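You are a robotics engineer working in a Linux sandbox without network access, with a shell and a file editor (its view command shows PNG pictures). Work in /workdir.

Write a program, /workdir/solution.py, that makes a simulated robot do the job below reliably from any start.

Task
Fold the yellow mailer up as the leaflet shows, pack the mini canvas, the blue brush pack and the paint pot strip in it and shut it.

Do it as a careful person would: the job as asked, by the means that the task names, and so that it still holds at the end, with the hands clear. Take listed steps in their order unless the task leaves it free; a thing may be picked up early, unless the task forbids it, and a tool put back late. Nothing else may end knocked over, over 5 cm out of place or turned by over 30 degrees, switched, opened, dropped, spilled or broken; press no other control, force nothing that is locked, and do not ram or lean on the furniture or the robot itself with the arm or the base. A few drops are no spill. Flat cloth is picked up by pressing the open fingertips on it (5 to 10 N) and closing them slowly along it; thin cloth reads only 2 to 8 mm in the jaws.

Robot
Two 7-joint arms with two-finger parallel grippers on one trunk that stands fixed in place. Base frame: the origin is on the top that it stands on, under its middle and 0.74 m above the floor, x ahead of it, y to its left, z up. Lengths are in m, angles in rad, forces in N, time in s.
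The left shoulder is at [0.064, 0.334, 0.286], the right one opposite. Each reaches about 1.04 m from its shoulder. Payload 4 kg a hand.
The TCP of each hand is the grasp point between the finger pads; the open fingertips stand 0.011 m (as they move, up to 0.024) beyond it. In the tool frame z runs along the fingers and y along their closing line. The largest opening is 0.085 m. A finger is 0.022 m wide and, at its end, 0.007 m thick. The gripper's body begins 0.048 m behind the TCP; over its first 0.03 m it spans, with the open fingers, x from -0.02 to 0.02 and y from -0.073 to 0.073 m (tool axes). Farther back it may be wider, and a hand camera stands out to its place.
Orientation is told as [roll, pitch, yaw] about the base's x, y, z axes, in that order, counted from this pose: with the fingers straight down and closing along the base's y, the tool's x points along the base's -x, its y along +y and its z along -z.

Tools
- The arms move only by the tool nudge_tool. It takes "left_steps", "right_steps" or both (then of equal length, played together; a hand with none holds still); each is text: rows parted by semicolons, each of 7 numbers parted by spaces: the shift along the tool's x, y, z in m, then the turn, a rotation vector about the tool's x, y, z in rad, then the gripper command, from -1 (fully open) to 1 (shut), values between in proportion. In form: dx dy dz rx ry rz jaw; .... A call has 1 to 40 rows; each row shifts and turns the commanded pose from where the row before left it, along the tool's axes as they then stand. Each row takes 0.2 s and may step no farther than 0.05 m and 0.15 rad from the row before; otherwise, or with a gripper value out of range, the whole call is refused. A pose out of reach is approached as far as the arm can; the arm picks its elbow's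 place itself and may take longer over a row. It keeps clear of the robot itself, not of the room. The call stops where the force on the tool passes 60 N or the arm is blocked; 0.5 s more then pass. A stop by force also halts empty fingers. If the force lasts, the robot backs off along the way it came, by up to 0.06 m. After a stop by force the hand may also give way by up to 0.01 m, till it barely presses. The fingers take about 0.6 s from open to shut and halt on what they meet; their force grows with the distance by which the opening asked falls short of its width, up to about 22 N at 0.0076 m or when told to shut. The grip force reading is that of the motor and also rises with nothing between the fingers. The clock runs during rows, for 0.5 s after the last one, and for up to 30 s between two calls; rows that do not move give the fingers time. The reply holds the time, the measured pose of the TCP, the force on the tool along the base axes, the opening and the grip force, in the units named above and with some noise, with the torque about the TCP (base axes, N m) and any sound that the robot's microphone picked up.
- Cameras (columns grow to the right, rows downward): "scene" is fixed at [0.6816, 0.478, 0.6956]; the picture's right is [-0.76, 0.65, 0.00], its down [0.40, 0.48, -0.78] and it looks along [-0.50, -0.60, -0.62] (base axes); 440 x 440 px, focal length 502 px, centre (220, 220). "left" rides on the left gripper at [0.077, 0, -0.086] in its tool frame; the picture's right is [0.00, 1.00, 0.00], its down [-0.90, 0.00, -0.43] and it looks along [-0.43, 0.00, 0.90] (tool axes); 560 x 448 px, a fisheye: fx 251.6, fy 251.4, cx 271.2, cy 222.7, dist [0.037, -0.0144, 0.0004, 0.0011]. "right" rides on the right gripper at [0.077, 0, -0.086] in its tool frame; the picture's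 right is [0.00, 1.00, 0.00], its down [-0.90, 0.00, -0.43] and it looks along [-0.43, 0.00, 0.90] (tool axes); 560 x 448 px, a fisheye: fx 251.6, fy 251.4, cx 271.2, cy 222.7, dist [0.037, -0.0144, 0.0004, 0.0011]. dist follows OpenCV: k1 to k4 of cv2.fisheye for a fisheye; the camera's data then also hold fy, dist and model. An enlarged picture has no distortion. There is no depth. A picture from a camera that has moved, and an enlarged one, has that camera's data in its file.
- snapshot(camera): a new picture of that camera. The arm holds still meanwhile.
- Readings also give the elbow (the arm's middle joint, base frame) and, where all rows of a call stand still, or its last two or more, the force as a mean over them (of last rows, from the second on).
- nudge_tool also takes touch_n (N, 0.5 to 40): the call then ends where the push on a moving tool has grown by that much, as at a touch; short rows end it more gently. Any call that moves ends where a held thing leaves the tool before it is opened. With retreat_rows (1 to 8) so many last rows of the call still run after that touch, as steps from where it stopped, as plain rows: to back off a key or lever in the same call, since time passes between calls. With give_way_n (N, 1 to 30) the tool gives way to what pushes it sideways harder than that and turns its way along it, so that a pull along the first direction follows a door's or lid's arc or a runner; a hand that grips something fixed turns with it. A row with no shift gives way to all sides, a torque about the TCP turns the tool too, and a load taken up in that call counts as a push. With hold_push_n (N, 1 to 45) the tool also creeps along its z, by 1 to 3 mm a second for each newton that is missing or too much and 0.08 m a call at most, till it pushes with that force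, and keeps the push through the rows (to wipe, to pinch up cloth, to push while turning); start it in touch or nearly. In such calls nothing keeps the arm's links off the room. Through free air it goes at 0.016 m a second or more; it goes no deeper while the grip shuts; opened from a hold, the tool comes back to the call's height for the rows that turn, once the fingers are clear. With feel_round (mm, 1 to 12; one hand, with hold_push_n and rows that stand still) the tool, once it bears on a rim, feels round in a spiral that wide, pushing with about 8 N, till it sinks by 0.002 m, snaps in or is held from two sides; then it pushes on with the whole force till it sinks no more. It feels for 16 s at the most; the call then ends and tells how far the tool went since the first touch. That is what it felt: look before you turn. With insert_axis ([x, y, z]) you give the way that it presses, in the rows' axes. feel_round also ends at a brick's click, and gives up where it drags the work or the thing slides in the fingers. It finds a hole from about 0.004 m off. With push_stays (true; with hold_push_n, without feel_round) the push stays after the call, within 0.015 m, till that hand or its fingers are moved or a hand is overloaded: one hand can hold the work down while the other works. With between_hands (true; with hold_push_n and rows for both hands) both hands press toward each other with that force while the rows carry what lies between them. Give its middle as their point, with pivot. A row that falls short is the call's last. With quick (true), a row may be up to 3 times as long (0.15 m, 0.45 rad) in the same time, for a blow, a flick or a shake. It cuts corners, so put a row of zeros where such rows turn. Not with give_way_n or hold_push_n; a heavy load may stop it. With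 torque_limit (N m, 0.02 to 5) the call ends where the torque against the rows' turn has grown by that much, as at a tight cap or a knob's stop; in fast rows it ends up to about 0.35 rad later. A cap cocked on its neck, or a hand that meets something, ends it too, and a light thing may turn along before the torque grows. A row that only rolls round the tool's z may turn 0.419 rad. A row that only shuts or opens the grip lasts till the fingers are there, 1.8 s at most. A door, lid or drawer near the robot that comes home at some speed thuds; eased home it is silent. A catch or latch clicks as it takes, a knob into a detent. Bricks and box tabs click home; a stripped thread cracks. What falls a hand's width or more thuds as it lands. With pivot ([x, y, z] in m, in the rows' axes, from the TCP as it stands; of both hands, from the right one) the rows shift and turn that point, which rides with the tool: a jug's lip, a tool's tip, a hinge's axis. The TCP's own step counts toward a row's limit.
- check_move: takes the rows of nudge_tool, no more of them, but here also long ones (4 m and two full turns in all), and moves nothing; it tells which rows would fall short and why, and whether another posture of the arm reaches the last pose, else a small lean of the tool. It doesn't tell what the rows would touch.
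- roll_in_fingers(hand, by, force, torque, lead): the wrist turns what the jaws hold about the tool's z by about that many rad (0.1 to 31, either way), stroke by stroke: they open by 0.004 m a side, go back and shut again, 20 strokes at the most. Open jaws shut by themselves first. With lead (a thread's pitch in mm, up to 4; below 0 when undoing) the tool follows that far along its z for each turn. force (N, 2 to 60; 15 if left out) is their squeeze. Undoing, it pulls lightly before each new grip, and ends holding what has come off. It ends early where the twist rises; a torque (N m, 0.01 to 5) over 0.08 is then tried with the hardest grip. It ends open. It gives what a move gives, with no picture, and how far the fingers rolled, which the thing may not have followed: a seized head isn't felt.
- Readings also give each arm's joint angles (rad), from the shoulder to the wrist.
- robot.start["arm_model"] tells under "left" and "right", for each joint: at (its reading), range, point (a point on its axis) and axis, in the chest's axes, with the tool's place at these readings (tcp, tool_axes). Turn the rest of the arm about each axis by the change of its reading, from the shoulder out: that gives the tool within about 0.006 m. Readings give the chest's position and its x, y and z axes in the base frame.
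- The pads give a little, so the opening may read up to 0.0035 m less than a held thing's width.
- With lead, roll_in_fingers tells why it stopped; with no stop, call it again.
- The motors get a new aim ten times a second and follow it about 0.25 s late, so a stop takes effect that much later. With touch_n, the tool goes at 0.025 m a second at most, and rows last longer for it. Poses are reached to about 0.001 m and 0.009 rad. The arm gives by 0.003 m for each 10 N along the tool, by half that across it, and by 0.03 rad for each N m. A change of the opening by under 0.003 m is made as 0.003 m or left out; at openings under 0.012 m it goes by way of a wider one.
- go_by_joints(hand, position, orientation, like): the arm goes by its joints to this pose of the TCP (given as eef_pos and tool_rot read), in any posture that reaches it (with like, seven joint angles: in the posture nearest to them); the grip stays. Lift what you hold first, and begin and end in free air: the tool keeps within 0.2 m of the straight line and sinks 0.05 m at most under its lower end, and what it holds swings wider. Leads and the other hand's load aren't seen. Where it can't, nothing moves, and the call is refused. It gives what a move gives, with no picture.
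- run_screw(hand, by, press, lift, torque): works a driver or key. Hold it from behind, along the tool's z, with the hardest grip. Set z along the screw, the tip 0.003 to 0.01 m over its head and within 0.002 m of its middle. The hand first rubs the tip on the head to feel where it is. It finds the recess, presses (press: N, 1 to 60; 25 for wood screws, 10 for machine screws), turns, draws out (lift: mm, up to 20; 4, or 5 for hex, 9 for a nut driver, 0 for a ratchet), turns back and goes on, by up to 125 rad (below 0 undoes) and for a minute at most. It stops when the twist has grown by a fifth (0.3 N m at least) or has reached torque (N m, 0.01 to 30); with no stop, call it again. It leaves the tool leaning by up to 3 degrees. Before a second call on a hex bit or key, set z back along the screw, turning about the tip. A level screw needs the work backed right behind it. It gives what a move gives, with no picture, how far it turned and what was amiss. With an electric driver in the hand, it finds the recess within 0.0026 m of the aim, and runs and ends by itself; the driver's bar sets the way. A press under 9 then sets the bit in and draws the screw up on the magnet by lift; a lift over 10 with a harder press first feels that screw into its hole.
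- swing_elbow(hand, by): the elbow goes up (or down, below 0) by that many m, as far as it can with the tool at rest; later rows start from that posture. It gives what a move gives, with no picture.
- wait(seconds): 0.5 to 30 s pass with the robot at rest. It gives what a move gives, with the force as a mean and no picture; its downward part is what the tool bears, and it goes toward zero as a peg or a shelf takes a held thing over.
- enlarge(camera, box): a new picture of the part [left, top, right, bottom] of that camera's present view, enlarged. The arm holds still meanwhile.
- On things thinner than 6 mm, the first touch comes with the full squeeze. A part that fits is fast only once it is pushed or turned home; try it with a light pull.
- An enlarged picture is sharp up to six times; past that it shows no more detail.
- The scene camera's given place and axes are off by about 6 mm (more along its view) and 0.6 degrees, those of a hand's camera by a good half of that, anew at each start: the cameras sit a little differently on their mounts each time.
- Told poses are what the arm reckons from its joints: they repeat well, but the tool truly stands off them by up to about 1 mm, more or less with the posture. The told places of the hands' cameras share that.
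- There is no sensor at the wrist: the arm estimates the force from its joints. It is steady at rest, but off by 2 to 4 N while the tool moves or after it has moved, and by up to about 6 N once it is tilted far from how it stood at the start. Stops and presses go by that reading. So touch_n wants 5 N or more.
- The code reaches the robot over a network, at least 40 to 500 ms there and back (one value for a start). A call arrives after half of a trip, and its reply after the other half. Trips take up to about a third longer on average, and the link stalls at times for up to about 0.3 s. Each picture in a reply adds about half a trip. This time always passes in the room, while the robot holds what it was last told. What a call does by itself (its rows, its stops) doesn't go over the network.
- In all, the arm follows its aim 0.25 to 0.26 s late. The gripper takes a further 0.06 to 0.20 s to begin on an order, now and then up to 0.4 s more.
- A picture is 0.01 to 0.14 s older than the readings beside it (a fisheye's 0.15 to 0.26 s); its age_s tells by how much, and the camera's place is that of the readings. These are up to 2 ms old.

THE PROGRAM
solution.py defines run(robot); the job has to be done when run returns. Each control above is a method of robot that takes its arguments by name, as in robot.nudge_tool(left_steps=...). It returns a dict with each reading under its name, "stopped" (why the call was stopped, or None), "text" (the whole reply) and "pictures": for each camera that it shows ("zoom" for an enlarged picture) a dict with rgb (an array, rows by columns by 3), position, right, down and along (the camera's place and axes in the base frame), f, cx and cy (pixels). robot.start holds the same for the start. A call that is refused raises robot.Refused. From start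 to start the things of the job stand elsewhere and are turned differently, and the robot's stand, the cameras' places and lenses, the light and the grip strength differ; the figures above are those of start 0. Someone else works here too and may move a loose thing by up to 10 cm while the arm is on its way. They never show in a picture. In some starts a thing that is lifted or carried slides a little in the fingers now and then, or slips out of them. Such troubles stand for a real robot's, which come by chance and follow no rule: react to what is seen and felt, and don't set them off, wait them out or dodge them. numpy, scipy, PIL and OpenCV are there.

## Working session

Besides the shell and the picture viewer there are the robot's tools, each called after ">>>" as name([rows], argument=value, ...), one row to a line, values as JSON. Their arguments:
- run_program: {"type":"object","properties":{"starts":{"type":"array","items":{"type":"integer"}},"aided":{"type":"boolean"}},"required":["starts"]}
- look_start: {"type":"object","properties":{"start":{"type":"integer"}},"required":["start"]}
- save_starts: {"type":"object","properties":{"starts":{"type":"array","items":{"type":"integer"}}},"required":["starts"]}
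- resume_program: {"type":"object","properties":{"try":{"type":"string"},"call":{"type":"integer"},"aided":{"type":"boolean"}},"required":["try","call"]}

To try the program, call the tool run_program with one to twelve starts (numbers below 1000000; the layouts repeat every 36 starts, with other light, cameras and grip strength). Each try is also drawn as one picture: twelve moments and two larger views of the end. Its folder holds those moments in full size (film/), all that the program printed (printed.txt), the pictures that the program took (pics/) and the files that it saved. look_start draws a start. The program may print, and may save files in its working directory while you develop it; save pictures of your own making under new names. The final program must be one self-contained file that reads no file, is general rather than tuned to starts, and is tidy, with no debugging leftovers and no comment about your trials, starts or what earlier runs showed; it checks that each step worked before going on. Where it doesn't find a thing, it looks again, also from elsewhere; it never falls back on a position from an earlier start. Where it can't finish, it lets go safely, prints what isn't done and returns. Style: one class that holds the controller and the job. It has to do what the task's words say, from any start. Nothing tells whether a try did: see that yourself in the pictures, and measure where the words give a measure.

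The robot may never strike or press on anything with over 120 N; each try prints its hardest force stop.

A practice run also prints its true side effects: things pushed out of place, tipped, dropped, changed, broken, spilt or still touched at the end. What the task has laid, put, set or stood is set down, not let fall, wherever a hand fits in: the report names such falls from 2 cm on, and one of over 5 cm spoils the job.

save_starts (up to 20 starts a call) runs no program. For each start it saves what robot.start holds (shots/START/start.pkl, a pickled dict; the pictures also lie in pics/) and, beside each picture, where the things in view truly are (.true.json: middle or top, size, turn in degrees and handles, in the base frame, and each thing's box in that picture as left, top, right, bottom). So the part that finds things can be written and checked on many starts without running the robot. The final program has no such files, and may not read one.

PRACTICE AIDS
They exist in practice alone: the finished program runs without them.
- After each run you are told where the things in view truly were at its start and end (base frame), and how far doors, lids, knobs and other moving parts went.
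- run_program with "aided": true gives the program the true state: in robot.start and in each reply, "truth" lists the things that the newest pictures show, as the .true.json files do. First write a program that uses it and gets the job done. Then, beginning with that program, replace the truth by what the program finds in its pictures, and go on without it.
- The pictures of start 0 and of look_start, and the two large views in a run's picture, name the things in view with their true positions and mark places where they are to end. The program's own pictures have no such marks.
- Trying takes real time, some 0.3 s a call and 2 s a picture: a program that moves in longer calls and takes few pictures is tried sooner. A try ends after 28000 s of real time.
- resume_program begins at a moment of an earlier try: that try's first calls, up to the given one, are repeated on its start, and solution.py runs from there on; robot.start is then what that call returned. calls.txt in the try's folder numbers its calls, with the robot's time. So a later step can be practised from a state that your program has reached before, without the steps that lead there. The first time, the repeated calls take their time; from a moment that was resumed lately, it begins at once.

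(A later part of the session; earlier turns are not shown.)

>>> run_program(starts=[245,249,253,256,257,258,262,264,266,270,273,284], aided=true)

```text
start 245: the program ran to its end; ended at 938 s after 528 calls; force stops 1, the hardest at 60 N; side effects: none; picture: runs/075_start245/film.png
truly, at the start (base frame, m): yellow mailer middle [0.283, -0.069, 0.002], turned 115.0 degrees; mini canvas middle [0.016, 0.223, 0.008], turned 10.0 degrees; yellow mailer inside top [0.28, -0.071, 0.003], turned 115.0 degrees; blue brush pack middle [0.156, -0.568, 0.008], turned -159.0 degrees; paint pot strip middle [0.172, 0.319, 0.009], turned 88.0 degrees; yellow mailer right front ear middle [0.319, 0.09, 0.002], turned to -0.0 degrees (shut 90.0, open 0.0); yellow mailer left inner wall middle [0.378, -0.27, 0.002], turned to 0.0 degrees (shut 90.0, open 0.0); yellow mailer left wall top middle [0.361, -0.234, 0.002], turned to 0.0 degrees (shut 90.0, open 0.0); yellow mailer front wall middle [0.375, -0.026, 0.002], turned to 0.0 degrees (shut 90.0, open 0.0); yellow mailer left outer wall middle [0.344, -0.197, 0.002], turned to -0.0 degrees (shut 90.0, open 0.0); yellow mailer left back ear middle [0.248, -0.229, 0.002], turned to 0.0 degrees (shut 90.0, open 0.0); yellow mailer right outer wall middle [0.223, 0.058, 0.002], turned to -0.0 degrees (shut 90.0, open 0.0); yellow mailer left front ear middle [0.429, -0.143, 0.002], turned to -0.0 degrees (shut 90.0, open 0.0); yellow mailer right wall top middle [0.205, 0.095, 0.002], turned to 0.0 degrees (shut 90.0, open 0.0); yellow mailer right inner wall middle [0.188, 0.131, 0.002], turned to 0.0 degrees (shut 90.0, open 0.0); yellow mailer left lid wing middle [0.153, -0.264, 0.002],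 turned to 0.0 degrees (shut 90.0, open 0.0)
truly, at the end (base frame, m): yellow mailer right wall top middle [0.295, -0.141, 0.077], turned to 88.4 degrees (shut 90.0, open 0.0); yellow mailer left wall top middle [0.297, -0.342, 0.077], turned to 88.7 degrees (shut 90.0, open 0.0); yellow mailer right outer wall middle [0.295, -0.138, 0.039], turned to 89.6 degrees (shut 90.0, open 0.0); yellow mailer left outer wall middle [0.297, -0.345, 0.039], turned to 89.6 degrees (shut 90.0, open 0.0); yellow mailer right lid wing middle [0.294, -0.153, 0.046], turned to 96.6 degrees (shut 90.0, open 0.0); yellow mailer right inner wall middle [0.295, -0.145, 0.04], turned to 91.1 degrees (shut 90.0, open 0.0); yellow mailer left lid wing middle [0.296, -0.33, 0.046], turned to 97.4 degrees (shut 90.0, open 0.0); yellow mailer left inner wall middle [0.297, -0.338, 0.04], turned to 90.7 degrees (shut 90.0, open 0.0); yellow mailer lid middle [0.296, -0.241, 0.074], turned to 91.1 degrees (shut 90.0, open 0.0); yellow mailer front wall middle [0.36, -0.241, 0.039], turned to 89.3 degrees (shut 90.0, open 0.0); yellow mailer tuck flap middle [0.357, -0.241, 0.038], turned to 88.5 degrees (shut 90.0, open 0.0); yellow mailer back wall middle [0.232, -0.242, 0.039], turned to 91.0 degrees (shut 90.0, open 0.0)
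truly, parts that move: yellow mailer right front ear turns from 90 (shut) to 0 (open) degrees: -0 at the start, -24.8 to 155.5 on the way, 89.7 at the end; yellow mailer left inner wall turns from 90 (shut) to 0 (open) degrees: 0 at the start, 0 to 123.3 on the way, 90.7 at the end; yellow mailer left wall top turns from 90 (shut) to 0 (open) degrees: 0 at the start, 0 to 90.9 on the way, 88.7 at the end; yellow mailer front wall turns from 90 (shut) to 0 (open) degrees: 0 at the start, 0 to 145.6 on the way, 89.3 at the end; yellow mailer left outer wall turns from 90 (shut) to 0 (open) degrees: -0 at the start, -0 to 90.4 on the way, 89.6 at the end; yellow mailer left back ear turns from 90 (shut) to 0 (open) degrees: 0 at the start, 0 to 166.3 on the way, 89.6 at the end; yellow mailer right outer wall turns from 90 (shut) to 0 (open) degrees: -0 at the start, -0 to 90.4 on the way, 89.6 at the end; yellow mailer left front ear turns from 90 (shut) to 0 (open) degrees: -0 at the start, -24.8 to 156.1 on the way, 89.6 at the end

start 249: the program ran to its end; ended at 1047 s after 536 calls; force stops 0; side effects: none; picture: runs/075_start249/film.png
truly, at the start (base frame, m): yellow mailer middle [0.163, -0.17, 0.002], turned -88.0 degrees; mini canvas middle [0.348, -0.404, 0.008], turned 148.0 degrees; yellow mailer inside top [0.167, -0.169, 0.003], turned -88.0 degrees; blue brush pack middle [0.215, 0.231, 0.008], turned 123.0 degrees; paint pot strip middle [0.07, -0.551, 0.009], turned -44.0 degrees; yellow mailer left lid wing middle [0.361, -0.043, 0.002], turned to 0.0 degrees (shut 90.0, open 0.0); yellow mailer left back ear middle [0.259, -0.037, 0.002], turned to 0.0 degrees (shut 90.0, open 0.0); yellow mailer lid middle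 [0.365, -0.163, 0.002], turned to -0.0 degrees (shut 90.0, open 0.0); yellow mailer tuck flap middle [0.461, -0.16, 0.002], turned to -0.0 degrees (shut 90.0, open 0.0); yellow mailer back wall middle [0.265, -0.166, 0.002], turned to -0.0 degrees (shut 90.0, open 0.0); yellow mailer left outer wall middle [0.159, -0.029, 0.002], turned to -0.0 degrees (shut 90.0, open 0.0); yellow mailer left wall top middle [0.157, 0.012, 0.002], turned to 0.0 degrees (shut 90.0, open 0.0); yellow mailer left inner wall middle [0.156, 0.052, 0.002], turned to 0.0 degrees (shut 90.0, open 0.0); leaflet middle [0.435, 0.295, 0.133], turned -86.0 degrees; yellow mailer right lid wing middle [0.369, -0.283, 0.002], turned to 0.0 degrees (shut 90.0, open 0.0); yellow mailer right back ear middle [0.268, -0.295, 0.002], turned to 0.0 degrees (shut 90.0, open 0.0)
truly, at the end (base frame, m): yellow mailer left wall top middle [0.299, -0.34, 0.076], turned to 93.0 degrees (shut 90.0, open 0.0); yellow mailer right wall top middle [0.299, -0.14, 0.077], turned to 90.4 degrees (shut 90.0, open 0.0); leaflet middle [0.435, 0.296, 0.133], turned -86.0 degrees; yellow mailer left outer wall middle [0.299, -0.344, 0.039], turned to 89.7 degrees (shut 90.0, open 0.0); yellow mailer right outer wall middle [0.299, -0.137, 0.039], turned to 89.6 degrees (shut 90.0, open 0.0); yellow mailer left lid wing middle [0.298, -0.329, 0.046], turned to 96.8 degrees (shut 90.0, open 0.0); yellow mailer left inner wall middle [0.299, -0.337, 0.039], turned to 86.4 degrees (shut 90.0, open 0.0); yellow mailer right lid wing middle [0.297, -0.152, 0.046], turned to 98.1 degrees (shut 90.0, open 0.0); yellow mailer right inner wall middle [0.299, -0.144, 0.04], turned to 89.1 degrees (shut 90.0, open 0.0); yellow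 mailer lid middle [0.298, -0.24, 0.074], turned to 91.3 degrees (shut 90.0, open 0.0); yellow mailer front wall middle [0.363, -0.24, 0.039], turned to 89.5 degrees (shut 90.0, open 0.0); yellow mailer tuck flap middle [0.36, -0.24, 0.038], turned to 88.3 degrees (shut 90.0, open 0.0); yellow mailer back wall middle [0.235, -0.24, 0.039], turned to 90.8 degrees (shut 90.0, open 0.0)
truly, parts that move: yellow mailer left lid wing turns from 90 (shut) to 0 (open) degrees: 0 at the start, 0 to 167.9 on the way, 96.8 at the end; yellow mailer left back ear turns from 90 (shut) to 0 (open) degrees: 0 at the start, 0 to 164.3 on the way, 89.6 at the end; yellow mailer lid turns from 90 (shut) to 0 (open) degrees: -0 at the start, -54.8 to 91.3 on the way, 91.3 at the end; yellow mailer tuck flap turns from 90 (shut) to 0 (open) degrees: -0 at the start, -0.5 to 111.5 on the way, 88.3 at the end; yellow mailer back wall turns from 90 (shut) to 0 (open) degrees: -0 at the start, -0 to 90.8 on the way, 90.8 at the end; yellow mailer left outer wall turns from 90 (shut) to 0 (open) degrees: -0 at the start, -0 to 90.3 on the way, 89.7 at the end; yellow mailer left wall top turns from 90 (shut) to 0 (open) degrees: 0 at the start, 0 to 93.6 on the way, 93 at the end; yellow mailer left inner wall turns from 90 (shut) to 0 (open) degrees: 0 at the start, 0 to 109.9 on the way, 86.4 at the end

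start 253: the program ran to its end; ended at 1013 s after 498 calls; force stops 0; side effects: none; picture: runs/075_start253/film.png
truly, at the start (base frame, m): yellow mailer middle [0.242, -0.121, 0.002], turned 80.0 degrees; mini canvas middle [0.17, 0.305, 0.008], turned -151.0 degrees; yellow mailer inside top [0.238, -0.121, 0.003], turned 80.0 degrees; blue brush pack middle [0.229, -0.551, 0.008], turned 88.0 degrees; paint pot strip middle [0.098, 0.169, 0.009], turned 122.0 degrees; yellow mailer right front ear middle [0.362, -0.011, 0.002], turned to -0.0 degrees (shut 90.0, open 0.0); yellow mailer left front ear middle [0.319, -0.265, 0.002], turned to -0.0 degrees (shut 90.0, open 0.0); yellow mailer front wall middle [0.342, -0.138, 0.002], turned to 0.0 degrees (shut 90.0, open 0.0); yellow mailer right wall top middle [0.272, 0.058, 0.002], turned to 0.0 degrees (shut 90.0, open 0.0); yellow mailer right outer wall middle [0.265, 0.018, 0.002], turned to -0.0 degrees (shut 90.0, open 0.0); yellow mailer right inner wall middle [0.279, 0.098, 0.002], turned to 0.0 degrees (shut 90.0, open 0.0); yellow mailer left inner wall middle [0.205, -0.34, 0.002], turned to 0.0 degrees (shut 90.0, open 0.0); yellow mailer left wall top middle [0.211, -0.301, 0.002], turned to 0.0 degrees (shut 90.0, open 0.0); yellow mailer left outer wall middle [0.218, -0.26, 0.002], turned to -0.0 degrees (shut 90.0, open 0.0)
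truly, at the end (base frame, m): yellow mailer middle [0.287, -0.243, 0.002], turned 89.0 degrees; yellow mailer right wall top middle [0.288, -0.143, 0.077], turned to 90.7 degrees (shut 90.0, open 0.0); yellow mailer left wall top middle [0.285, -0.343, 0.077], turned to 88.0 degrees (shut 90.0, open 0.0); yellow mailer left front ear middle [0.321, -0.343, 0.038], turned to 89.6 degrees (shut 90.0, open 0.0); yellow mailer right outer wall middle [0.288, -0.139, 0.039], turned to 89.6 degrees (shut 90.0, open 0.0); yellow mailer left outer wall middle [0.285, -0.346, 0.039], turned to 89.6 degrees (shut 90.0, open 0.0); yellow mailer right inner wall middle [0.288, -0.146, 0.039], turned to 88.8 degrees (shut 90.0, open 0.0); yellow mailer right lid wing middle [0.287, -0.155, 0.046], turned to 99.0 degrees (shut 90.0, open 0.0); yellow mailer left lid wing middle [0.284, -0.331, 0.046], turned to 97.2 degrees (shut 90.0, open 0.0); yellow mailer left inner wall middle [0.285, -0.339, 0.04], turned to 91.5 degrees (shut 90.0, open 0.0); yellow mailer lid middle [0.287, -0.243, 0.074], turned to 91.2 degrees (shut 90.0, open 0.0); yellow mailer front wall middle [0.351, -0.244, 0.039], turned to 89.4 degrees (shut 90.0, open 0.0); yellow mailer tuck flap middle [0.348, -0.244, 0.038], turned to 88.5 degrees (shut 90.0, open 0.0); yellow mailer back wall middle [0.224, -0.242, 0.039], turned to 90.9 degrees (shut 90.0, open 0.0)
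truly, parts that move: yellow mailer right front ear turns from 90 (shut) to 0 (open) degrees: -0 at the start, -27.9 to 156.4 on the way, 89.7 at the end; yellow mailer left front ear turns from 90 (shut) to 0 (open) degrees: -0 at the start, -27.9 to 156.5 on the way, 89.6 at the end; yellow mailer front wall turns from 90 (shut) to 0 (open) degrees: 0 at the start, 0 to 146.8 on the way, 89.4 at the end; yellow mailer right wall top turns from 90 (shut) to 0 (open) degrees: 0 at the start, 0 to 91.1 on the way, 90.7 at the end; yellow mailer right outer wall turns from 90 (shut) to 0 (open) degrees: -0 at the start, -0 to 90.3 on the way, 89.6 at the end; yellow mailer right inner wall turns from 90 (shut) to 0 (open) degrees: 0 at the start, 0 to 108.3 on the way, 88.8 at the end; yellow mailer left inner wall turns from 90 (shut) to 0 (open) degrees: 0 at the start, 0 to 123.3 on the way, 91.5 at the end; yellow mailer left wall top turns from 90 (shut) to 0 (open) degrees: 0 at the start, 0 to 90 on the way, 88 at the end

start 256: the program ran to its end; ended at 1168 s after 575 calls; force stops 0; side effects: none; picture: runs/075_start256/film.png
truly, at the start (base frame, m): yellow mailer middle [0.157, 0.109, 0.002], turned -95.0 degrees; mini canvas middle [0.431, -0.129, 0.008], turned -9.0 degrees; yellow mailer inside top [0.161, 0.108, 0.003], turned -95.0 degrees; blue brush pack middle [0.212, 0.65, 0.008], turned -137.0 degrees; paint pot strip middle [0.07, -0.23, 0.009], turned 178.0 degrees; yellow mailer lid middle [0.358, 0.092, 0.002], turned to -0.0 degrees (shut 90.0, open 0.0); yellow mailer right lid wing middle [0.348, -0.028, 0.002], turned to 0.0 degrees (shut 90.0, open 0.0); yellow mailer tuck flap middle [0.453, 0.084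, 0.002], turned to -0.0 degrees (shut 90.0, open 0.0); yellow mailer back wall middle [0.258, 0.1, 0.002], turned to -0.0 degrees (shut 90.0, open 0.0); leaflet middle [0.5, 0.615, 0.133], turned -93.0 degrees; yellow mailer right back ear middle [0.246, -0.028, 0.002], turned to 0.0 degrees (shut 90.0, open 0.0); yellow mailer left lid wing middle [0.368, 0.212, 0.002], turned to 0.0 degrees (shut 90.0, open 0.0); yellow mailer left back ear middle [0.267, 0.229, 0.002], turned to 0.0 degrees (shut 90.0, open 0.0); yellow mailer right outer wall middle [0.145, -0.032, 0.002], turned to -0.0 degrees (shut 90.0, open 0.0); yellow mailer right wall top middle [0.142, -0.072, 0.002], turned to 0.0 degrees (shut 90.0, open 0.0); yellow mailer right inner wall middle [0.138, -0.113, 0.002], turned to 0.0 degrees (shut 90.0, open 0.0)
truly, at the end (base frame, m): yellow mailer left wall top middle [0.299, -0.342, 0.077], turned to 88.8 degrees (shut 90.0, open 0.0); yellow mailer right wall top middle [0.296, -0.141, 0.077], turned to 90.7 degrees (shut 90.0, open 0.0); leaflet middle [0.463, -0.77, 0.133], turned -90.0 degrees; yellow mailer left outer wall middle [0.299, -0.345, 0.039], turned to 89.6 degrees (shut 90.0, open 0.0); yellow mailer right outer wall middle [0.296, -0.138, 0.039], turned to 89.6 degrees (shut 90.0, open 0.0); yellow mailer left lid wing middle [0.298, -0.33, 0.046], turned to 96.2 degrees (shut 90.0, open 0.0); yellow mailer left inner wall middle [0.299, -0.338, 0.04], turned to 90.6 degrees (shut 90.0, open 0.0); yellow mailer right lid wing middle [0.295, -0.153, 0.046], turned to 97.2 degrees (shut 90.0, open 0.0); yellow mailer right inner wall middle [0.296, -0.145, 0.039], turned to 88.8 degrees (shut 90.0, open 0.0); yellow mailer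 lid middle [0.297, -0.241, 0.074], turned to 91.2 degrees (shut 90.0, open 0.0); yellow mailer front wall middle [0.362, -0.241, 0.039], turned to 89.4 degrees (shut 90.0, open 0.0); canvas ledge middle [0.144, -0.685, 0.011], turned 180.0 degrees; yellow mailer back wall middle [0.234, -0.242, 0.039], turned to 91.0 degrees (shut 90.0, open 0.0); easel head rail middle [0.144, -0.76, 0.007], turned 0.0 degrees
truly, parts that move: yellow mailer lid turns from 90 (shut) to 0 (open) degrees: -0 at the start, -55 to 91.2 on the way, 91.2 at the end; yellow mailer right lid wing turns from 90 (shut) to 0 (open) degrees: 0 at the start, 0 to 168.6 on the way, 97.2 at the end; yellow mailer tuck flap turns from 90 (shut) to 0 (open) degrees: -0 at the start, -0.8 to 111.8 on the way, 88.5 at the end; yellow mailer back wall turns from 90 (shut) to 0 (open) degrees: -0 at the start, -0.5 to 91 on the way, 91 at the end; yellow mailer right back ear turns from 90 (shut) to 0 (open) degrees: 0 at the start, 0 to 164.9 on the way, 89.6 at the end; yellow mailer left lid wing turns from 90 (shut) to 0 (open) degrees: 0 at the start, 0 to 171.6 on the way, 96.2 at the end; yellow mailer left back ear turns from 90 (shut) to 0 (open) degrees: 0 at the start, 0 to 163.6 on the way, 89.6 at the end; yellow mailer right outer wall turns from 90 (shut) to 0 (open) degrees: -0 at the start, -0 to 92.1 on the way, 89.6 at the end

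start 257: the program ran to its end; ended at 544 s after 249 calls; force stops 0; side effects: none; picture: runs/075_start257/film.png
truly, at the start (base frame, m): yellow mailer middle [0.192, 0.169, 0.002], turned -92.0 degrees; mini canvas middle [0.23, -0.153, 0.008], turned -129.0 degrees; yellow mailer inside top [0.196, 0.169, 0.003], turned -92.0 degrees; blue brush pack middle [0.221, 0.527, 0.008], turned 21.0 degrees; paint pot strip middle [0.042, -0.153, 0.009], turned -147.0 degrees; leaflet middle [0.473, 0.593, 0.133], turned -101.0 degrees; yellow mailer right lid wing middle [0.389, 0.041, 0.002], turned to 0.0 degrees (shut 90.0, open 0.0); yellow mailer right back ear middle [0.287, 0.036, 0.002], turned to 0.0 degrees (shut 90.0, open 0.0); yellow mailer lid middle [0.393, 0.161, 0.002], turned to -0.0 degrees (shut 90.0, open 0.0); yellow mailer back wall middle [0.293, 0.165, 0.002], turned to -0.0 degrees (shut 90.0, open 0.0); yellow mailer tuck flap middle [0.489, 0.158, 0.002], turned to -0.0 degrees (shut 90.0, open 0.0); yellow mailer right outer wall middle [0.187, 0.028, 0.002], turned to -0.0 degrees (shut 90.0, open 0.0); yellow mailer right wall top middle [0.185, -0.013, 0.002], turned to 0.0 degrees (shut 90.0, open 0.0); yellow mailer right inner wall middle [0.184, -0.053, 0.002], turned to 0.0 degrees (shut 90.0, open 0.0); yellow mailer left lid wing middle [0.398, 0.282, 0.002], turned to 0.0 degrees (shut 90.0, open 0.0); yellow mailer left back ear middle [0.297, 0.294, 0.002], turned to 0.0 degrees (shut 90.0, open 0.0)
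truly, at the end (base frame, m): yellow mailer middle [0.379, -0.141, 0.002], turned 90.0 degrees; mini canvas middle [0.121, 0.635, 0.008], turned 90.0 degrees; yellow mailer inside top [0.375, -0.141, 0.003], turned 90.0 degrees; blue brush pack middle [0.221, 0.527, 0.008], turned 21.0 degrees; paint pot strip middle [0.28, 0.696, 0.009], turned 45.0 degrees; yellow mailer front wall middle [0.445, -0.142, 0.039], turned to 87.1 degrees (shut 90.0, open 0.0); yellow mailer right back ear middle [0.279, -0.041, 0.031], turned to 89.8 degrees (shut 90.0, open 0.0); yellow mailer left front ear middle [0.45, -0.27, 0.037], turned to -12.2 degrees (shut 90.0, open 0.0); yellow mailer back wall middle [0.277, -0.141, 0.002], turned to 0.1 degrees (shut 90.0, open 0.0); yellow mailer right front ear middle [0.452, -0.013, 0.037], turned to -12.2 degrees (shut 90.0, open 0.0); yellow mailer left back ear middle [0.278, -0.269, 0.002], turned to 0.1 degrees (shut 90.0, open 0.0); yellow mailer right outer wall middle [0.38, 0.0, 0.002], turned to 0.0 degrees (shut 90.0, open 0.0); yellow mailer left outer wall middle [0.378, -0.282, 0.002], turned to 0.0 degrees (shut 90.0, open 0.0); yellow mailer lid middle [0.177, -0.14, 0.002], turned to -0.1 degrees (shut 90.0, open 0.0); yellow mailer right wall top middle [0.38, 0.041, 0.002], turned to -0.0 degrees (shut 90.0, open 0.0); yellow mailer left wall top middle [0.378, -0.323, 0.002], turned to -0.0 degrees (shut 90.0, open 0.0)
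truly, parts that move: yellow mailer right lid wing turns from 90 (shut) to 0 (open) degrees: 0 at the start, 0 to 0.2 on the way, 0.2 at the end; yellow mailer right back ear turns from 90 (shut) to 0 (open) degrees: 0 at the start, 0 to 164.9 on the way, 89.8 at the end; yellow mailer lid turns from 90 (shut) to 0 (open) degrees: -0 at the start, -0.7 to -0 on the way, -0.1 at the end; yellow mailer back wall turns from 90 (shut) to 0 (open) degrees: -0 at the start, -0.1 to 0.5 on the way, 0.1 at the end; yellow mailer tuck flap turns from 90 (shut) to 0 (open) degrees: -0 at the start, -0 to 0.1 on the way, 0.1 at the end; yellow mailer right outer wall turns from 90 (shut) to 0 (open) degrees: -0 at the start, -0 to -0 on the way, 0 at the end; yellow mailer right wall top turns from 90 (shut) to 0 (open) degrees: 0 at the start, 0 to 0 on the way, -0 at the end; yellow mailer right inner wall turns from 90 (shut) to 0 (open) degrees: 0 at the start, 0 to 0 on the way, 0 at the end

start 258: the program ran to its end; ended at 666 s after 362 calls; force stops 1, the hardest at 60 N; side effects: none; picture: runs/075_start258/film.png
truly, at the start (base frame, m): yellow mailer middle [0.18, 0.148, 0.002], turned -115.0 degrees; mini canvas middle [0.085, -0.186, 0.008], turned -38.0 degrees; yellow mailer inside top [0.183, 0.147, 0.003], turned -115.0 degrees; blue brush pack middle [0.095, 0.701, 0.008], turned -152.0 degrees; paint pot strip middle [0.21, -0.188, 0.009], turned 110.0 degrees; yellow mailer lid middle [0.362, 0.064, 0.002], turned to -0.0 degrees (shut 90.0, open 0.0); yellow mailer tuck flap middle [0.45, 0.023, 0.002], turned to -0.0 degrees (shut 90.0, open 0.0); yellow mailer right lid wing middle [0.312, -0.046, 0.002], turned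 to 0.0 degrees (shut 90.0, open 0.0); yellow mailer back wall middle [0.272, 0.105, 0.002], turned to -0.0 degrees (shut 90.0, open 0.0); leaflet middle [0.395, 0.644, 0.133], turned -103.0 degrees; yellow mailer left lid wing middle [0.413, 0.173, 0.002], turned to 0.0 degrees (shut 90.0, open 0.0); yellow mailer right back ear middle [0.216, -0.011, 0.002], turned to 0.0 degrees (shut 90.0, open 0.0); yellow mailer left back ear middle [0.325, 0.223, 0.002], turned to 0.0 degrees (shut 90.0, open 0.0); yellow mailer right outer wall middle [0.12, 0.02, 0.002], turned to -0.0 degrees (shut 90.0, open 0.0); yellow mailer left inner wall middle [0.273, 0.35, 0.002], turned to 0.0 degrees (shut 90.0, open 0.0); yellow mailer right wall top middle [0.103, -0.017, 0.002], turned to 0.0 degrees (shut 90.0, open 0.0)
truly, at the end (base frame, m): yellow mailer middle [0.32, -0.175, 0.002], turned 89.0 degrees; mini canvas middle [0.476, 0.266, 0.008], turned 163.0 degrees; yellow mailer inside top [0.316, -0.175, 0.003], turned 89.0 degrees; blue brush pack middle [0.095, 0.701, 0.008], turned -152.0 degrees; paint pot strip middle [0.182, 0.596, 0.009], turned -135.0 degrees; yellow mailer front wall middle [0.389, -0.176, 0.038], turned to 82.5 degrees (shut 90.0, open 0.0); yellow mailer right front ear middle [0.362, -0.076, 0.041], turned to 89.4 degrees (shut 90.0, open 0.0); yellow mailer left inner wall middle [0.316, -0.361, 0.082], turned to 30.3 degrees (shut 90.0, open 0.0); yellow mailer left front ear middle [0.358, -0.276, 0.041], turned to 89.5 degrees (shut 90.0, open 0.0); yellow mailer right back ear middle [0.221, -0.072, 0.031], turned to 88.3 degrees (shut 90.0, open 0.0); yellow mailer right inner wall middle [0.324, 0.047, 0.007], turned to 7.8 degrees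 (shut 90.0, open 0.0); yellow mailer left back ear middle [0.218, -0.274, 0.03], turned to 88.1 degrees (shut 90.0, open 0.0); yellow mailer left wall top middle [0.317, -0.343, 0.046], turned to 1.0 degrees (shut 90.0, open 0.0); yellow mailer right wall top middle [0.323, 0.007, 0.002], turned to 0.9 degrees (shut 90.0, open 0.0); yellow mailer back wall middle [0.218, -0.173, 0.002], turned to 0.0 degrees (shut 90.0, open 0.0); yellow mailer left outer wall middle [0.317, -0.309, 0.023], turned to 34.8 degrees (shut 90.0, open 0.0)
truly, parts that move: yellow mailer lid turns from 90 (shut) to 0 (open) degrees: -0 at the start, -0.1 to 0.1 on the way, -0 at the end; yellow mailer tuck flap turns from 90 (shut) to 0 (open) degrees: -0 at the start, -0 to 0.1 on the way, 0.1 at the end; yellow mailer right lid wing turns from 90 (shut) to 0 (open) degrees: 0 at the start, 0 to 0.2 on the way, 0.2 at the end; yellow mailer back wall turns from 90 (shut) to 0 (open) degrees: -0 at the start, -0.2 to 0.1 on the way, 0 at the end; yellow mailer left lid wing turns from 90 (shut) to 0 (open) degrees: 0 at the start, 0 to 0.3 on the way, 0.3 at the end; yellow mailer right back ear turns from 90 (shut) to 0 (open) degrees: 0 at the start, 0 to 163.6 on the way, 88.3 at the end; yellow mailer left back ear turns from 90 (shut) to 0 (open) degrees: 0 at the start, 0 to 163.4 on the way, 88.1 at the end; yellow mailer right outer wall turns from 90 (shut) to 0 (open) degrees: -0 at the start, -0 to 0.5 on the way, -0 at the end

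start 262: the program ran to its end; ended at 1001 s after 483 calls; force stops 0; side effects: none; picture: runs/075_start262/film.png
truly, at the start (base frame, m): yellow mailer middle [0.194, -0.247, 0.002], turned 87.0 degrees; mini canvas middle [0.101, 0.191, 0.008], turned 57.0 degrees; yellow mailer inside top [0.19, -0.246, 0.003], turned 87.0 degrees; blue brush pack middle [0.266, -0.667, 0.008], turned 23.0 degrees; paint pot strip middle [0.351, 0.039, 0.009], turned 76.0 degrees; yellow mailer right front ear middle [0.301, -0.123, 0.002], turned to -0.0 degrees (shut 90.0, open 0.0); yellow mailer right inner wall middle [0.206, -0.025, 0.002], turned to 0.0 degrees (shut 90.0, open 0.0); yellow mailer right wall top middle [0.204, -0.065, 0.002], turned to 0.0 degrees (shut 90.0, open 0.0); yellow mailer right outer wall middle [0.201, -0.106, 0.002], turned to -0.0 degrees (shut 90.0, open 0.0); yellow mailer front wall middle [0.295, -0.252, 0.002], turned to 0.0 degrees (shut 90.0, open 0.0); yellow mailer left front ear middle [0.286, -0.381, 0.002], turned to -0.0 degrees (shut 90.0, open 0.0); yellow mailer left inner wall middle [0.181, -0.468, 0.002], turned to 0.0 degrees (shut 90.0, open 0.0); yellow mailer right back ear middle [0.101, -0.112, 0.002], turned to 0.0 degrees (shut 90.0, open 0.0); yellow mailer left wall top middle [0.183, -0.428, 0.002], turned to 0.0 degrees (shut 90.0, open 0.0); yellow mailer left outer wall middle [0.186, -0.387, 0.002], turned to -0.0 degrees (shut 90.0, open 0.0); yellow mailer back wall middle [0.092, -0.241, 0.002], turned to -0.0 degrees (shut 90.0, open 0.0)
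truly, at the end (base frame, m): yellow mailer right wall top middle [0.293, -0.141, 0.077], turned to 90.0 degrees (shut 90.0, open 0.0); yellow mailer left wall top middle [0.297, -0.341, 0.077], turned to 90.0 degrees (shut 90.0, open 0.0); yellow mailer right outer wall middle [0.293, -0.137, 0.039], turned to 89.6 degrees (shut 90.0, open 0.0); yellow mailer left outer wall middle [0.297, -0.344, 0.039], turned to 89.6 degrees (shut 90.0, open 0.0); yellow mailer right lid wing middle [0.292, -0.152, 0.046], turned to 97.2 degrees (shut 90.0, open 0.0); yellow mailer right inner wall middle [0.293, -0.144, 0.04], turned to 89.4 degrees (shut 90.0, open 0.0); yellow mailer left lid wing middle [0.295, -0.329, 0.046], turned to 97.7 degrees (shut 90.0, open 0.0); yellow mailer left inner wall middle [0.297, -0.337, 0.04], turned to 89.5 degrees (shut 90.0, open 0.0); yellow mailer lid middle [0.294, -0.241, 0.074], turned to 91.3 degrees (shut 90.0, open 0.0); yellow mailer front wall middle [0.359, -0.24, 0.039], turned to 89.5 degrees (shut 90.0, open 0.0); yellow mailer tuck flap middle [0.356, -0.24, 0.038], turned to 88.4 degrees (shut 90.0, open 0.0); yellow mailer back wall middle [0.231, -0.242, 0.039], turned to 90.8 degrees (shut 90.0, open 0.0)
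truly, parts that move: yellow mailer right front ear turns from 90 (shut) to 0 (open) degrees: -0 at the start, -27.9 to 156.1 on the way, 89.6 at the end; yellow mailer right inner wall turns from 90 (shut) to 0 (open) degrees: 0 at the start, 0 to 109.6 on the way, 89.4 at the end; yellow mailer right wall top turns from 90 (shut) to 0 (open) degrees: 0 at the start, -0.1 to 91.4 on the way, 90 at the end; yellow mailer right outer wall turns from 90 (shut) to 0 (open) degrees: -0 at the start, -0 to 90.3 on the way, 89.6 at the end; yellow mailer front wall turns from 90 (shut) to 0 (open) degrees: 0 at the start, 0 to 146.7 on the way, 89.5 at the end; yellow mailer left front ear turns from 90 (shut) to 0 (open) degrees: -0 at the start, -27.9 to 155.8 on the way, 89.6 at the end; yellow mailer left inner wall turns from 90 (shut) to 0 (open) degrees: 0 at the start, 0 to 109.9 on the way, 89.5 at the end; yellow mailer right back ear turns from 90 (shut) to 0 (open) degrees: 0 at the start, 0 to 165.7 on the way, 90.2 at the end

start 264: the program ran to its end; ended at 938 s after 510 calls; force stops 0; side effects: none; picture: runs/075_start264/film.png
truly, at the start (base frame, m): yellow mailer middle [0.16, -0.142, 0.002], turned 64.0 degrees; mini canvas middle [0.262, 0.252, 0.008], turned 4.0 degrees; yellow mailer inside top [0.157, -0.14, 0.003], turned 64.0 degrees; blue brush pack middle [0.138, -0.543, 0.008], turned -34.0 degrees; paint pot strip middle [0.171, 0.253, 0.009], turned -93.0 degrees; yellow mailer right front ear middle [0.307, -0.07, 0.002], turned to -0.0 degrees (shut 90.0, open 0.0); yellow mailer right wall top middle [0.24, 0.022, 0.002], turned to 0.0 degrees (shut 90.0, open 0.0); yellow mailer right inner wall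 middle [0.258, 0.058, 0.002], turned to 0.0 degrees (shut 90.0, open 0.0); yellow mailer right outer wall middle [0.222, -0.015, 0.002], turned to -0.0 degrees (shut 90.0, open 0.0); yellow mailer front wall middle [0.251, -0.186, 0.002], turned to 0.0 degrees (shut 90.0, open 0.0); yellow mailer right back ear middle [0.127, 0.018, 0.002], turned to 0.0 degrees (shut 90.0, open 0.0); yellow mailer left front ear middle [0.194, -0.301, 0.002], turned to -0.0 degrees (shut 90.0, open 0.0); yellow mailer back wall middle [0.069, -0.097, 0.002], turned to -0.0 degrees (shut 90.0, open 0.0); yellow mailer right lid wing middle [0.032, 0.055, 0.002], turned to 0.0 degrees (shut 90.0, open 0.0); yellow mailer left outer wall middle [0.098, -0.268, 0.002], turned to -0.0 degrees (shut 90.0, open 0.0); yellow mailer left wall top middle [0.08, -0.305, 0.002], turned to 0.0 degrees (shut 90.0, open 0.0)
truly, at the end (base frame, m): yellow mailer middle [0.283, -0.241, 0.002], turned 91.0 degrees; yellow mailer right wall top middle [0.281, -0.141, 0.076], turned to 91.0 degrees (shut 90.0, open 0.0); yellow mailer left wall top middle [0.285, -0.341, 0.077], turned to 89.6 degrees (shut 90.0, open 0.0); yellow mailer left front ear middle [0.32, -0.341, 0.038], turned to 89.6 degrees (shut 90.0, open 0.0); yellow mailer right outer wall middle [0.281, -0.138, 0.039], turned to 89.6 degrees (shut 90.0, open 0.0); yellow mailer left outer wall middle [0.285, -0.345, 0.039], turned to 89.6 degrees (shut 90.0, open 0.0); yellow mailer right inner wall middle [0.282, -0.145, 0.039], turned to 88.4 degrees (shut 90.0, open 0.0); yellow mailer right lid wing middle [0.28, -0.153, 0.046], turned to 98.5 degrees (shut 90.0, open 0.0); yellow mailer left inner wall middle [0.285, -0.337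, 0.04], turned to 89.9 degrees (shut 90.0, open 0.0); yellow mailer left lid wing middle [0.283, -0.328, 0.046], turned to 99.6 degrees (shut 90.0, open 0.0); yellow mailer lid middle [0.283, -0.241, 0.074], turned to 91.3 degrees (shut 90.0, open 0.0); yellow mailer front wall middle [0.347, -0.24, 0.039], turned to 89.5 degrees (shut 90.0, open 0.0); yellow mailer tuck flap middle [0.344, -0.24, 0.038], turned to 88.4 degrees (shut 90.0, open 0.0); yellow mailer back wall middle [0.22, -0.242, 0.039], turned to 90.8 degrees (shut 90.0, open 0.0)
truly, parts that move: yellow mailer right front ear turns from 90 (shut) to 0 (open) degrees: -0 at the start, -27.9 to 155.3 on the way, 89.6 at the end; yellow mailer right wall top turns from 90 (shut) to 0 (open) degrees: 0 at the start, -0.1 to 91.9 on the way, 91 at the end; yellow mailer right inner wall turns from 90 (shut) to 0 (open) degrees: 0 at the start, 0 to 108.2 on the way, 88.4 at the end; yellow mailer right outer wall turns from 90 (shut) to 0 (open) degrees: -0 at the start, -0 to 90.3 on the way, 89.6 at the end; yellow mailer front wall turns from 90 (shut) to 0 (open) degrees: 0 at the start, 0 to 147 on the way, 89.5 at the end; yellow mailer right back ear turns from 90 (shut) to 0 (open) degrees: 0 at the start, 0 to 165.5 on the way, 90.2 at the end; yellow mailer left front ear turns from 90 (shut) to 0 (open) degrees: -0 at the start, -27.9 to 156 on the way, 89.6 at the end; yellow mailer back wall turns from 90 (shut) to 0 (open) degrees: -0 at the start, -0.1 to 90.9 on the way, 90.8 at the end

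start 266: the program ran to its end; ended at 985 s after 543 calls; force stops 0; side effects: none; picture: runs/075_start266/film.png
truly, at the start (base frame, m): yellow mailer middle [0.24, -0.033, 0.002], turned -65.0 degrees; mini canvas middle [0.186, -0.299, 0.008], turned 80.0 degrees; yellow mailer inside top [0.243, -0.031, 0.003], turned -65.0 degrees; blue brush pack middle [0.17, 0.425, 0.008], turned 23.0 degrees; paint pot strip middle [0.027, -0.161, 0.009], turned 86.0 degrees; yellow mailer lid middle [0.422, 0.053, 0.002], turned to -0.0 degrees (shut 90.0, open 0.0); yellow mailer tuck flap middle [0.509, 0.095, 0.002], turned to -0.0 degrees (shut 90.0, open 0.0); yellow mailer left lid wing middle [0.371, 0.162, 0.002], turned to 0.0 degrees (shut 90.0, open 0.0); yellow mailer back wall middle [0.332, 0.011, 0.002], turned to -0.0 degrees (shut 90.0, open 0.0); yellow mailer right lid wing middle [0.473, -0.055, 0.002], turned to 0.0 degrees (shut 90.0, open 0.0); yellow mailer left back ear middle [0.275, 0.127, 0.002], turned to 0.0 degrees (shut 90.0, open 0.0); yellow mailer right back ear middle [0.385, -0.106, 0.002], turned to 0.0 degrees (shut 90.0, open 0.0); yellow mailer right inner wall middle [0.335, -0.234, 0.002], turned to 0.0 degrees (shut 90.0, open 0.0); yellow mailer right wall top middle [0.317, -0.197, 0.002], turned to 0.0 degrees (shut 90.0, open 0.0); yellow mailer left outer wall middle [0.179, 0.095, 0.002], turned to -0.0 degrees (shut 90.0, open 0.0); yellow mailer right outer wall middle [0.3, -0.16, 0.002], turned to -0.0 degrees (shut 90.0, open 0.0)
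truly, at the end (base frame, m): yellow mailer right wall top middle [0.297, -0.14, 0.077], turned to 90.8 degrees (shut 90.0, open 0.0); yellow mailer left wall top middle [0.297, -0.34, 0.076], turned to 92.0 degrees (shut 90.0, open 0.0); yellow mailer right outer wall middle [0.297, -0.136, 0.039], turned to 89.6 degrees (shut 90.0, open 0.0); yellow mailer left outer wall middle [0.297, -0.343, 0.039], turned to 89.6 degrees (shut 90.0, open 0.0); yellow mailer right lid wing middle [0.296, -0.151, 0.046], turned to 96.6 degrees (shut 90.0, open 0.0); yellow mailer right inner wall middle [0.297, -0.143, 0.039], turned to 88.7 degrees (shut 90.0, open 0.0); yellow mailer left lid wing middle [0.296, -0.328, 0.046], turned to 98.4 degrees (shut 90.0, open 0.0); yellow mailer left inner wall middle [0.297, -0.336, 0.039], turned to 87.4 degrees (shut 90.0, open 0.0); yellow mailer left back ear middle [0.262, -0.34, 0.037], turned to 89.6 degrees (shut 90.0, open 0.0); yellow mailer lid middle [0.297, -0.24, 0.074], turned to 91.2 degrees (shut 90.0, open 0.0); yellow mailer front wall middle [0.361, -0.24, 0.039], turned to 89.4 degrees (shut 90.0, open 0.0); yellow mailer tuck flap middle [0.358, -0.24, 0.038], turned to 88.5 degrees (shut 90.0, open 0.0); leaflet middle [0.463, -0.87, 0.133], turned -90.0 degrees; yellow mailer back wall middle [0.234, -0.24, 0.039], turned to 90.9 degrees (shut 90.0, open 0.0)
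truly, parts that move: yellow mailer lid turns from 90 (shut) to 0 (open) degrees: -0 at the start, -54.7 to 91.2 on the way, 91.2 at the end; yellow mailer tuck flap turns from 90 (shut) to 0 (open) degrees: -0 at the start, -0.6 to 111.4 on the way, 88.5 at the end; yellow mailer left lid wing turns from 90 (shut) to 0 (open) degrees: 0 at the start, 0 to 172 on the way, 98.4 at the end; yellow mailer back wall turns from 90 (shut) to 0 (open) degrees: -0 at the start, -0.5 to 91 on the way, 90.9 at the end; yellow mailer right lid wing turns from 90 (shut) to 0 (open) degrees: 0 at the start, 0 to 168.5 on the way, 96.6 at the end; yellow mailer left back ear turns from 90 (shut) to 0 (open) degrees: 0 at the start, 0 to 164.2 on the way, 89.6 at the end; yellow mailer right back ear turns from 90 (shut) to 0 (open) degrees: 0 at the start, 0 to 164.3 on the way, 89.6 at the end; yellow mailer right inner wall turns from 90 (shut) to 0 (open) degrees: 0 at the start, 0 to 107.9 on the way, 88.7 at the end

start 270: the program ran to its end; ended at 1509 s after 610 calls; force stops 0; side effects: none; picture: runs/075_start270/film.png
truly, at the start (base frame, m): yellow mailer middle [0.214, -0.145, 0.002], turned 100.0 degrees; mini canvas middle [0.014, 0.2, 0.008], turned -51.0 degrees; yellow mailer inside top [0.21, -0.145, 0.003], turned 100.0 degrees; blue brush pack middle [0.266, -0.554, 0.008], turned 155.0 degrees; paint pot strip middle [0.281, 0.181, 0.009], turned 167.0 degrees; yellow mailer right front ear middle [0.291, -0.001, 0.002], turned to -0.0 degrees (shut 90.0, open 0.0); yellow mailer front wall middle [0.314, -0.127, 0.002], turned to 0.0 degrees (shut 90.0, open 0.0); yellow mailer right outer wall middle [0.19, -0.006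, 0.002], turned to -0.0 degrees (shut 90.0, open 0.0); yellow mailer right wall top middle [0.183, 0.035, 0.002], turned to 0.0 degrees (shut 90.0, open 0.0); yellow mailer left inner wall middle [0.252, -0.363, 0.002], turned to 0.0 degrees (shut 90.0, open 0.0); yellow mailer left front ear middle [0.335, -0.255, 0.002], turned to -0.0 degrees (shut 90.0, open 0.0); yellow mailer right inner wall middle [0.176, 0.074, 0.002], turned to 0.0 degrees (shut 90.0, open 0.0); yellow mailer left wall top middle [0.245, -0.324, 0.002], turned to 0.0 degrees (shut 90.0, open 0.0); yellow mailer left outer wall middle [0.238, -0.283, 0.002], turned to -0.0 degrees (shut 90.0, open 0.0); yellow mailer right back ear middle [0.093, -0.034, 0.002], turned to 0.0 degrees (shut 90.0, open 0.0); yellow mailer back wall middle [0.114, -0.162, 0.002], turned to -0.0 degrees (shut 90.0, open 0.0)
truly, at the end (base frame, m): yellow mailer middle [0.3, -0.239, 0.002], turned 90.0 degrees; mini canvas middle [0.313, 0.106, 0.027], turned -134.0 degrees; yellow mailer inside top [0.296, -0.239, 0.003], turned 90.0 degrees; blue brush pack middle [0.266, -0.554, 0.008], turned 155.0 degrees; paint pot strip middle [0.296, 0.166, 0.013], turned -155.0 degrees; yellow mailer left lid wing middle [0.234, -0.36, 0.139], turned to 0.1 degrees (shut 90.0, open 0.0); yellow mailer left wall top middle [0.3, -0.34, 0.076], turned to 91.8 degrees (shut 90.0, open 0.0); yellow mailer tuck flap middle [0.234, -0.239, 0.235], turned to -0.0 degrees (shut 90.0, open 0.0); yellow mailer left outer wall middle [0.3, -0.343, 0.039], turned to 89.6 degrees (shut 90.0, open 0.0); yellow mailer left inner wall middle [0.3, -0.336, 0.039], turned to 87.7 degrees (shut 90.0, open 0.0); yellow mailer left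 back ear middle [0.265, -0.339, 0.038], turned to 89.6 degrees (shut 90.0, open 0.0); yellow mailer lid middle [0.235, -0.239, 0.139], turned to -0.1 degrees (shut 90.0, open 0.0); yellow mailer front wall middle [0.364, -0.24, 0.039], turned to 90.3 degrees (shut 90.0, open 0.0); canvas ledge middle [0.206, 0.735, 0.011], turned 0.0 degrees; yellow mailer back wall middle [0.236, -0.239, 0.039], turned to 89.4 degrees (shut 90.0, open 0.0)
truly, parts that move: yellow mailer right front ear turns from 90 (shut) to 0 (open) degrees: -0 at the start, -26.3 to 156.1 on the way, 89.6 at the end; yellow mailer front wall turns from 90 (shut) to 0 (open) degrees: 0 at the start, 0 to 146.1 on the way, 90.3 at the end; yellow mailer right outer wall turns from 90 (shut) to 0 (open) degrees: -0 at the start, -0 to 90.4 on the way, 89.6 at the end; yellow mailer right wall top turns from 90 (shut) to 0 (open) degrees: 0 at the start, -0.1 to 92.6 on the way, 91.9 at the end; yellow mailer left inner wall turns from 90 (shut) to 0 (open) degrees: 0 at the start, 0 to 108.8 on the way, 87.7 at the end; yellow mailer left front ear turns from 90 (shut) to 0 (open) degrees: -0 at the start, -26.3 to 156.2 on the way, 89.6 at the end; yellow mailer right inner wall turns from 90 (shut) to 0 (open) degrees: 0 at the start, 0 to 108.5 on the way, 87.6 at the end; yellow mailer left wall top turns from 90 (shut) to 0 (open) degrees: 0 at the start, 0 to 92.7 on the way, 91.8 at the end

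start 273: the program ran to its end; ended at 1132 s after 619 calls; force stops 0; side effects: none; picture: runs/075_start273/film.png
truly, at the start (base frame, m): yellow mailer middle [0.143, 0.145, 0.002], turned -83.0 degrees; mini canvas middle [0.242, -0.201, 0.008], turned -85.0 degrees; yellow mailer inside top [0.147, 0.145, 0.003], turned -83.0 degrees; blue brush pack middle [0.037, 0.636, 0.008], turned 31.0 degrees; paint pot strip middle [0.027, -0.145, 0.009], turned 134.0 degrees; leaflet middle [0.411, 0.619, 0.133], turned -100.0 degrees; yellow mailer right lid wing middle [0.358, 0.049, 0.002], turned to 0.0 degrees (shut 90.0, open 0.0); yellow mailer right back ear middle [0.258, 0.029, 0.002], turned to 0.0 degrees (shut 90.0, open 0.0); yellow mailer lid middle [0.343, 0.169, 0.002], turned to -0.0 degrees (shut 90.0, open 0.0); yellow mailer tuck flap middle [0.439, 0.18, 0.002], turned to -0.0 degrees (shut 90.0, open 0.0); yellow mailer back wall middle [0.244, 0.157, 0.002], turned to -0.0 degrees (shut 90.0, open 0.0); yellow mailer right wall top middle [0.165, -0.036, 0.002], turned to 0.0 degrees (shut 90.0, open 0.0); yellow mailer right outer wall middle [0.16, 0.005, 0.002], turned to -0.0 degrees (shut 90.0, open 0.0); yellow mailer right inner wall middle [0.17, -0.076, 0.002], turned to 0.0 degrees (shut 90.0, open 0.0); yellow mailer left lid wing middle [0.329, 0.288, 0.002], turned to 0.0 degrees (shut 90.0, open 0.0)
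truly, at the end (base frame, m): leaflet middle [0.413, -0.72, 0.133], turned -90.0 degrees; yellow mailer right wall top middle [0.29, -0.139, 0.077], turned to 90.9 degrees (shut 90.0, open 0.0); yellow mailer left wall top middle [0.287, -0.339, 0.077], turned to 88.0 degrees (shut 90.0, open 0.0); yellow mailer right outer wall middle [0.29, -0.136, 0.039], turned to 89.6 degrees (shut 90.0, open 0.0); yellow mailer left outer wall middle [0.287, -0.343, 0.039], turned to 89.6 degrees (shut 90.0, open 0.0); yellow mailer right inner wall middle [0.29, -0.143, 0.039], turned to 88.6 degrees (shut 90.0, open 0.0); yellow mailer right lid wing middle [0.289, -0.151, 0.046], turned to 98.5 degrees (shut 90.0, open 0.0); yellow mailer left inner wall middle [0.287, -0.336, 0.04], turned to 91.4 degrees (shut 90.0, open 0.0); yellow mailer left lid wing middle [0.285, -0.328, 0.046], turned to 97.4 degrees (shut 90.0, open 0.0); yellow mailer lid middle [0.288, -0.239, 0.074], turned to 91.3 degrees (shut 90.0, open 0.0); yellow mailer front wall middle [0.353, -0.24, 0.039], turned to 89.6 degrees (shut 90.0, open 0.0); canvas ledge middle [0.094, -0.635, 0.011], turned 180.0 degrees; yellow mailer back wall middle [0.225, -0.238, 0.039], turned to 90.8 degrees (shut 90.0, open 0.0)
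truly, parts that move: yellow mailer right lid wing turns from 90 (shut) to 0 (open) degrees: 0 at the start, 0 to 172 on the way, 98.5 at the end; yellow mailer right back ear turns from 90 (shut) to 0 (open) degrees: 0 at the start, 0 to 165.6 on the way, 89.6 at the end; yellow mailer lid turns from 90 (shut) to 0 (open) degrees: -0 at the start, -54.5 to 91.4 on the way, 91.3 at the end; yellow mailer tuck flap turns from 90 (shut) to 0 (open) degrees: -0 at the start, -0.7 to 111.6 on the way, 88.3 at the end; yellow mailer back wall turns from 90 (shut) to 0 (open) degrees: -0 at the start, -0.5 to 91 on the way, 90.8 at the end; yellow mailer right wall top turns from 90 (shut) to 0 (open) degrees: 0 at the start, -0.1 to 91.4 on the way, 90.9 at the end; yellow mailer right outer wall turns from 90 (shut) to 0 (open) degrees: -0 at the start, -0 to 90.4 on the way, 89.6 at the end; yellow mailer right inner wall turns from 90 (shut) to 0 (open) degrees: 0 at the start, -0.1 to 107.5 on the way, 88.6 at the end

start 284: the program ran to its end; ended at 893 s after 525 calls; force stops 0; side effects: none; picture: runs/075_start284/film.png
truly, at the start (base frame, m): yellow mailer middle [0.16, -0.15, 0.002], turned 122.0 degrees; mini canvas middle [0.118, 0.229, 0.008], turned 98.0 degrees; yellow mailer inside top [0.157, -0.152, 0.003], turned 122.0 degrees; blue brush pack middle [0.232, -0.545, 0.008], turned 25.0 degrees; paint pot strip middle [0.315, 0.161, 0.009], turned -165.0 degrees; yellow mailer left front ear middle [0.314, -0.206, 0.002], turned to -0.0 degrees (shut 90.0, open 0.0); yellow mailer front wall middle [0.246, -0.096, 0.002], turned to 0.0 degrees (shut 90.0, open 0.0); yellow mailer left inner wall middle [0.278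, -0.338, 0.002], turned to 0.0 degrees (shut 90.0, open 0.0); yellow mailer left outer wall middle [0.235, -0.27, 0.002], turned to -0.0 degrees (shut 90.0, open 0.0); yellow mailer left wall top middle [0.257, -0.304, 0.002], turned to 0.0 degrees (shut 90.0, open 0.0); yellow mailer right front ear middle [0.177, 0.012, 0.002], turned to -0.0 degrees (shut 90.0, open 0.0)
truly, at the end (base frame, m): yellow mailer middle [0.298, -0.243, 0.002], turned 91.0 degrees; yellow mailer right wall top middle [0.296, -0.143, 0.077], turned to 90.6 degrees (shut 90.0, open 0.0); yellow mailer left wall top middle [0.299, -0.343, 0.077], turned to 88.4 degrees (shut 90.0, open 0.0); yellow mailer right outer wall middle [0.296, -0.14, 0.039], turned to 89.6 degrees (shut 90.0, open 0.0); yellow mailer left outer wall middle [0.299, -0.347, 0.039], turned to 89.6 degrees (shut 90.0, open 0.0); yellow mailer right lid wing middle [0.295, -0.154, 0.046], turned to 96.1 degrees (shut 90.0, open 0.0); yellow mailer left lid wing middle [0.298, -0.332, 0.046], turned to 97.1 degrees (shut 90.0, open 0.0); yellow mailer right inner wall middle [0.296, -0.147, 0.039], turned to 88.8 degrees (shut 90.0, open 0.0); yellow mailer left inner wall middle [0.299, -0.34, 0.04], turned to 91.1 degrees (shut 90.0, open 0.0); yellow mailer lid middle [0.297, -0.243, 0.074], turned to 91.1 degrees (shut 90.0, open 0.0); yellow mailer front wall middle [0.362, -0.242, 0.039], turned to 89.4 degrees (shut 90.0, open 0.0); yellow mailer tuck flap middle [0.359, -0.242, 0.038], turned to 88.5 degrees (shut 90.0, open 0.0); yellow mailer back wall middle [0.234, -0.244, 0.039], turned to 91.0 degrees (shut 90.0, open 0.0)
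truly, parts that move: yellow mailer left front ear turns from 90 (shut) to 0 (open) degrees: -0 at the start, -25 to 156.1 on the way, 89.6 at the end; yellow mailer front wall turns from 90 (shut) to 0 (open) degrees: 0 at the start, 0 to 145.6 on the way, 89.4 at the end; yellow mailer left inner wall turns from 90 (shut) to 0 (open) degrees: 0 at the start, 0 to 123.4 on the way, 91.1 at the end; yellow mailer left outer wall turns from 90 (shut) to 0 (open) degrees: -0 at the start, -0 to 90.4 on the way, 89.6 at the end; yellow mailer left wall top turns from 90 (shut) to 0 (open) degrees: 0 at the start, 0 to 90.3 on the way, 88.4 at the end; yellow mailer right front ear turns from 90 (shut) to 0 (open) degrees: -0 at the start, -25 to 156 on the way, 89.7 at the end; yellow mailer left back ear turns from 90 (shut) to 0 (open) degrees: 0 at the start, 0 to 165.2 on the way, 89.6 at the end; yellow mailer right outer wall turns from 90 (shut) to 0 (open) degrees: -0 at the start, -0 to 90.3 on the way, 89.6 at the end
```

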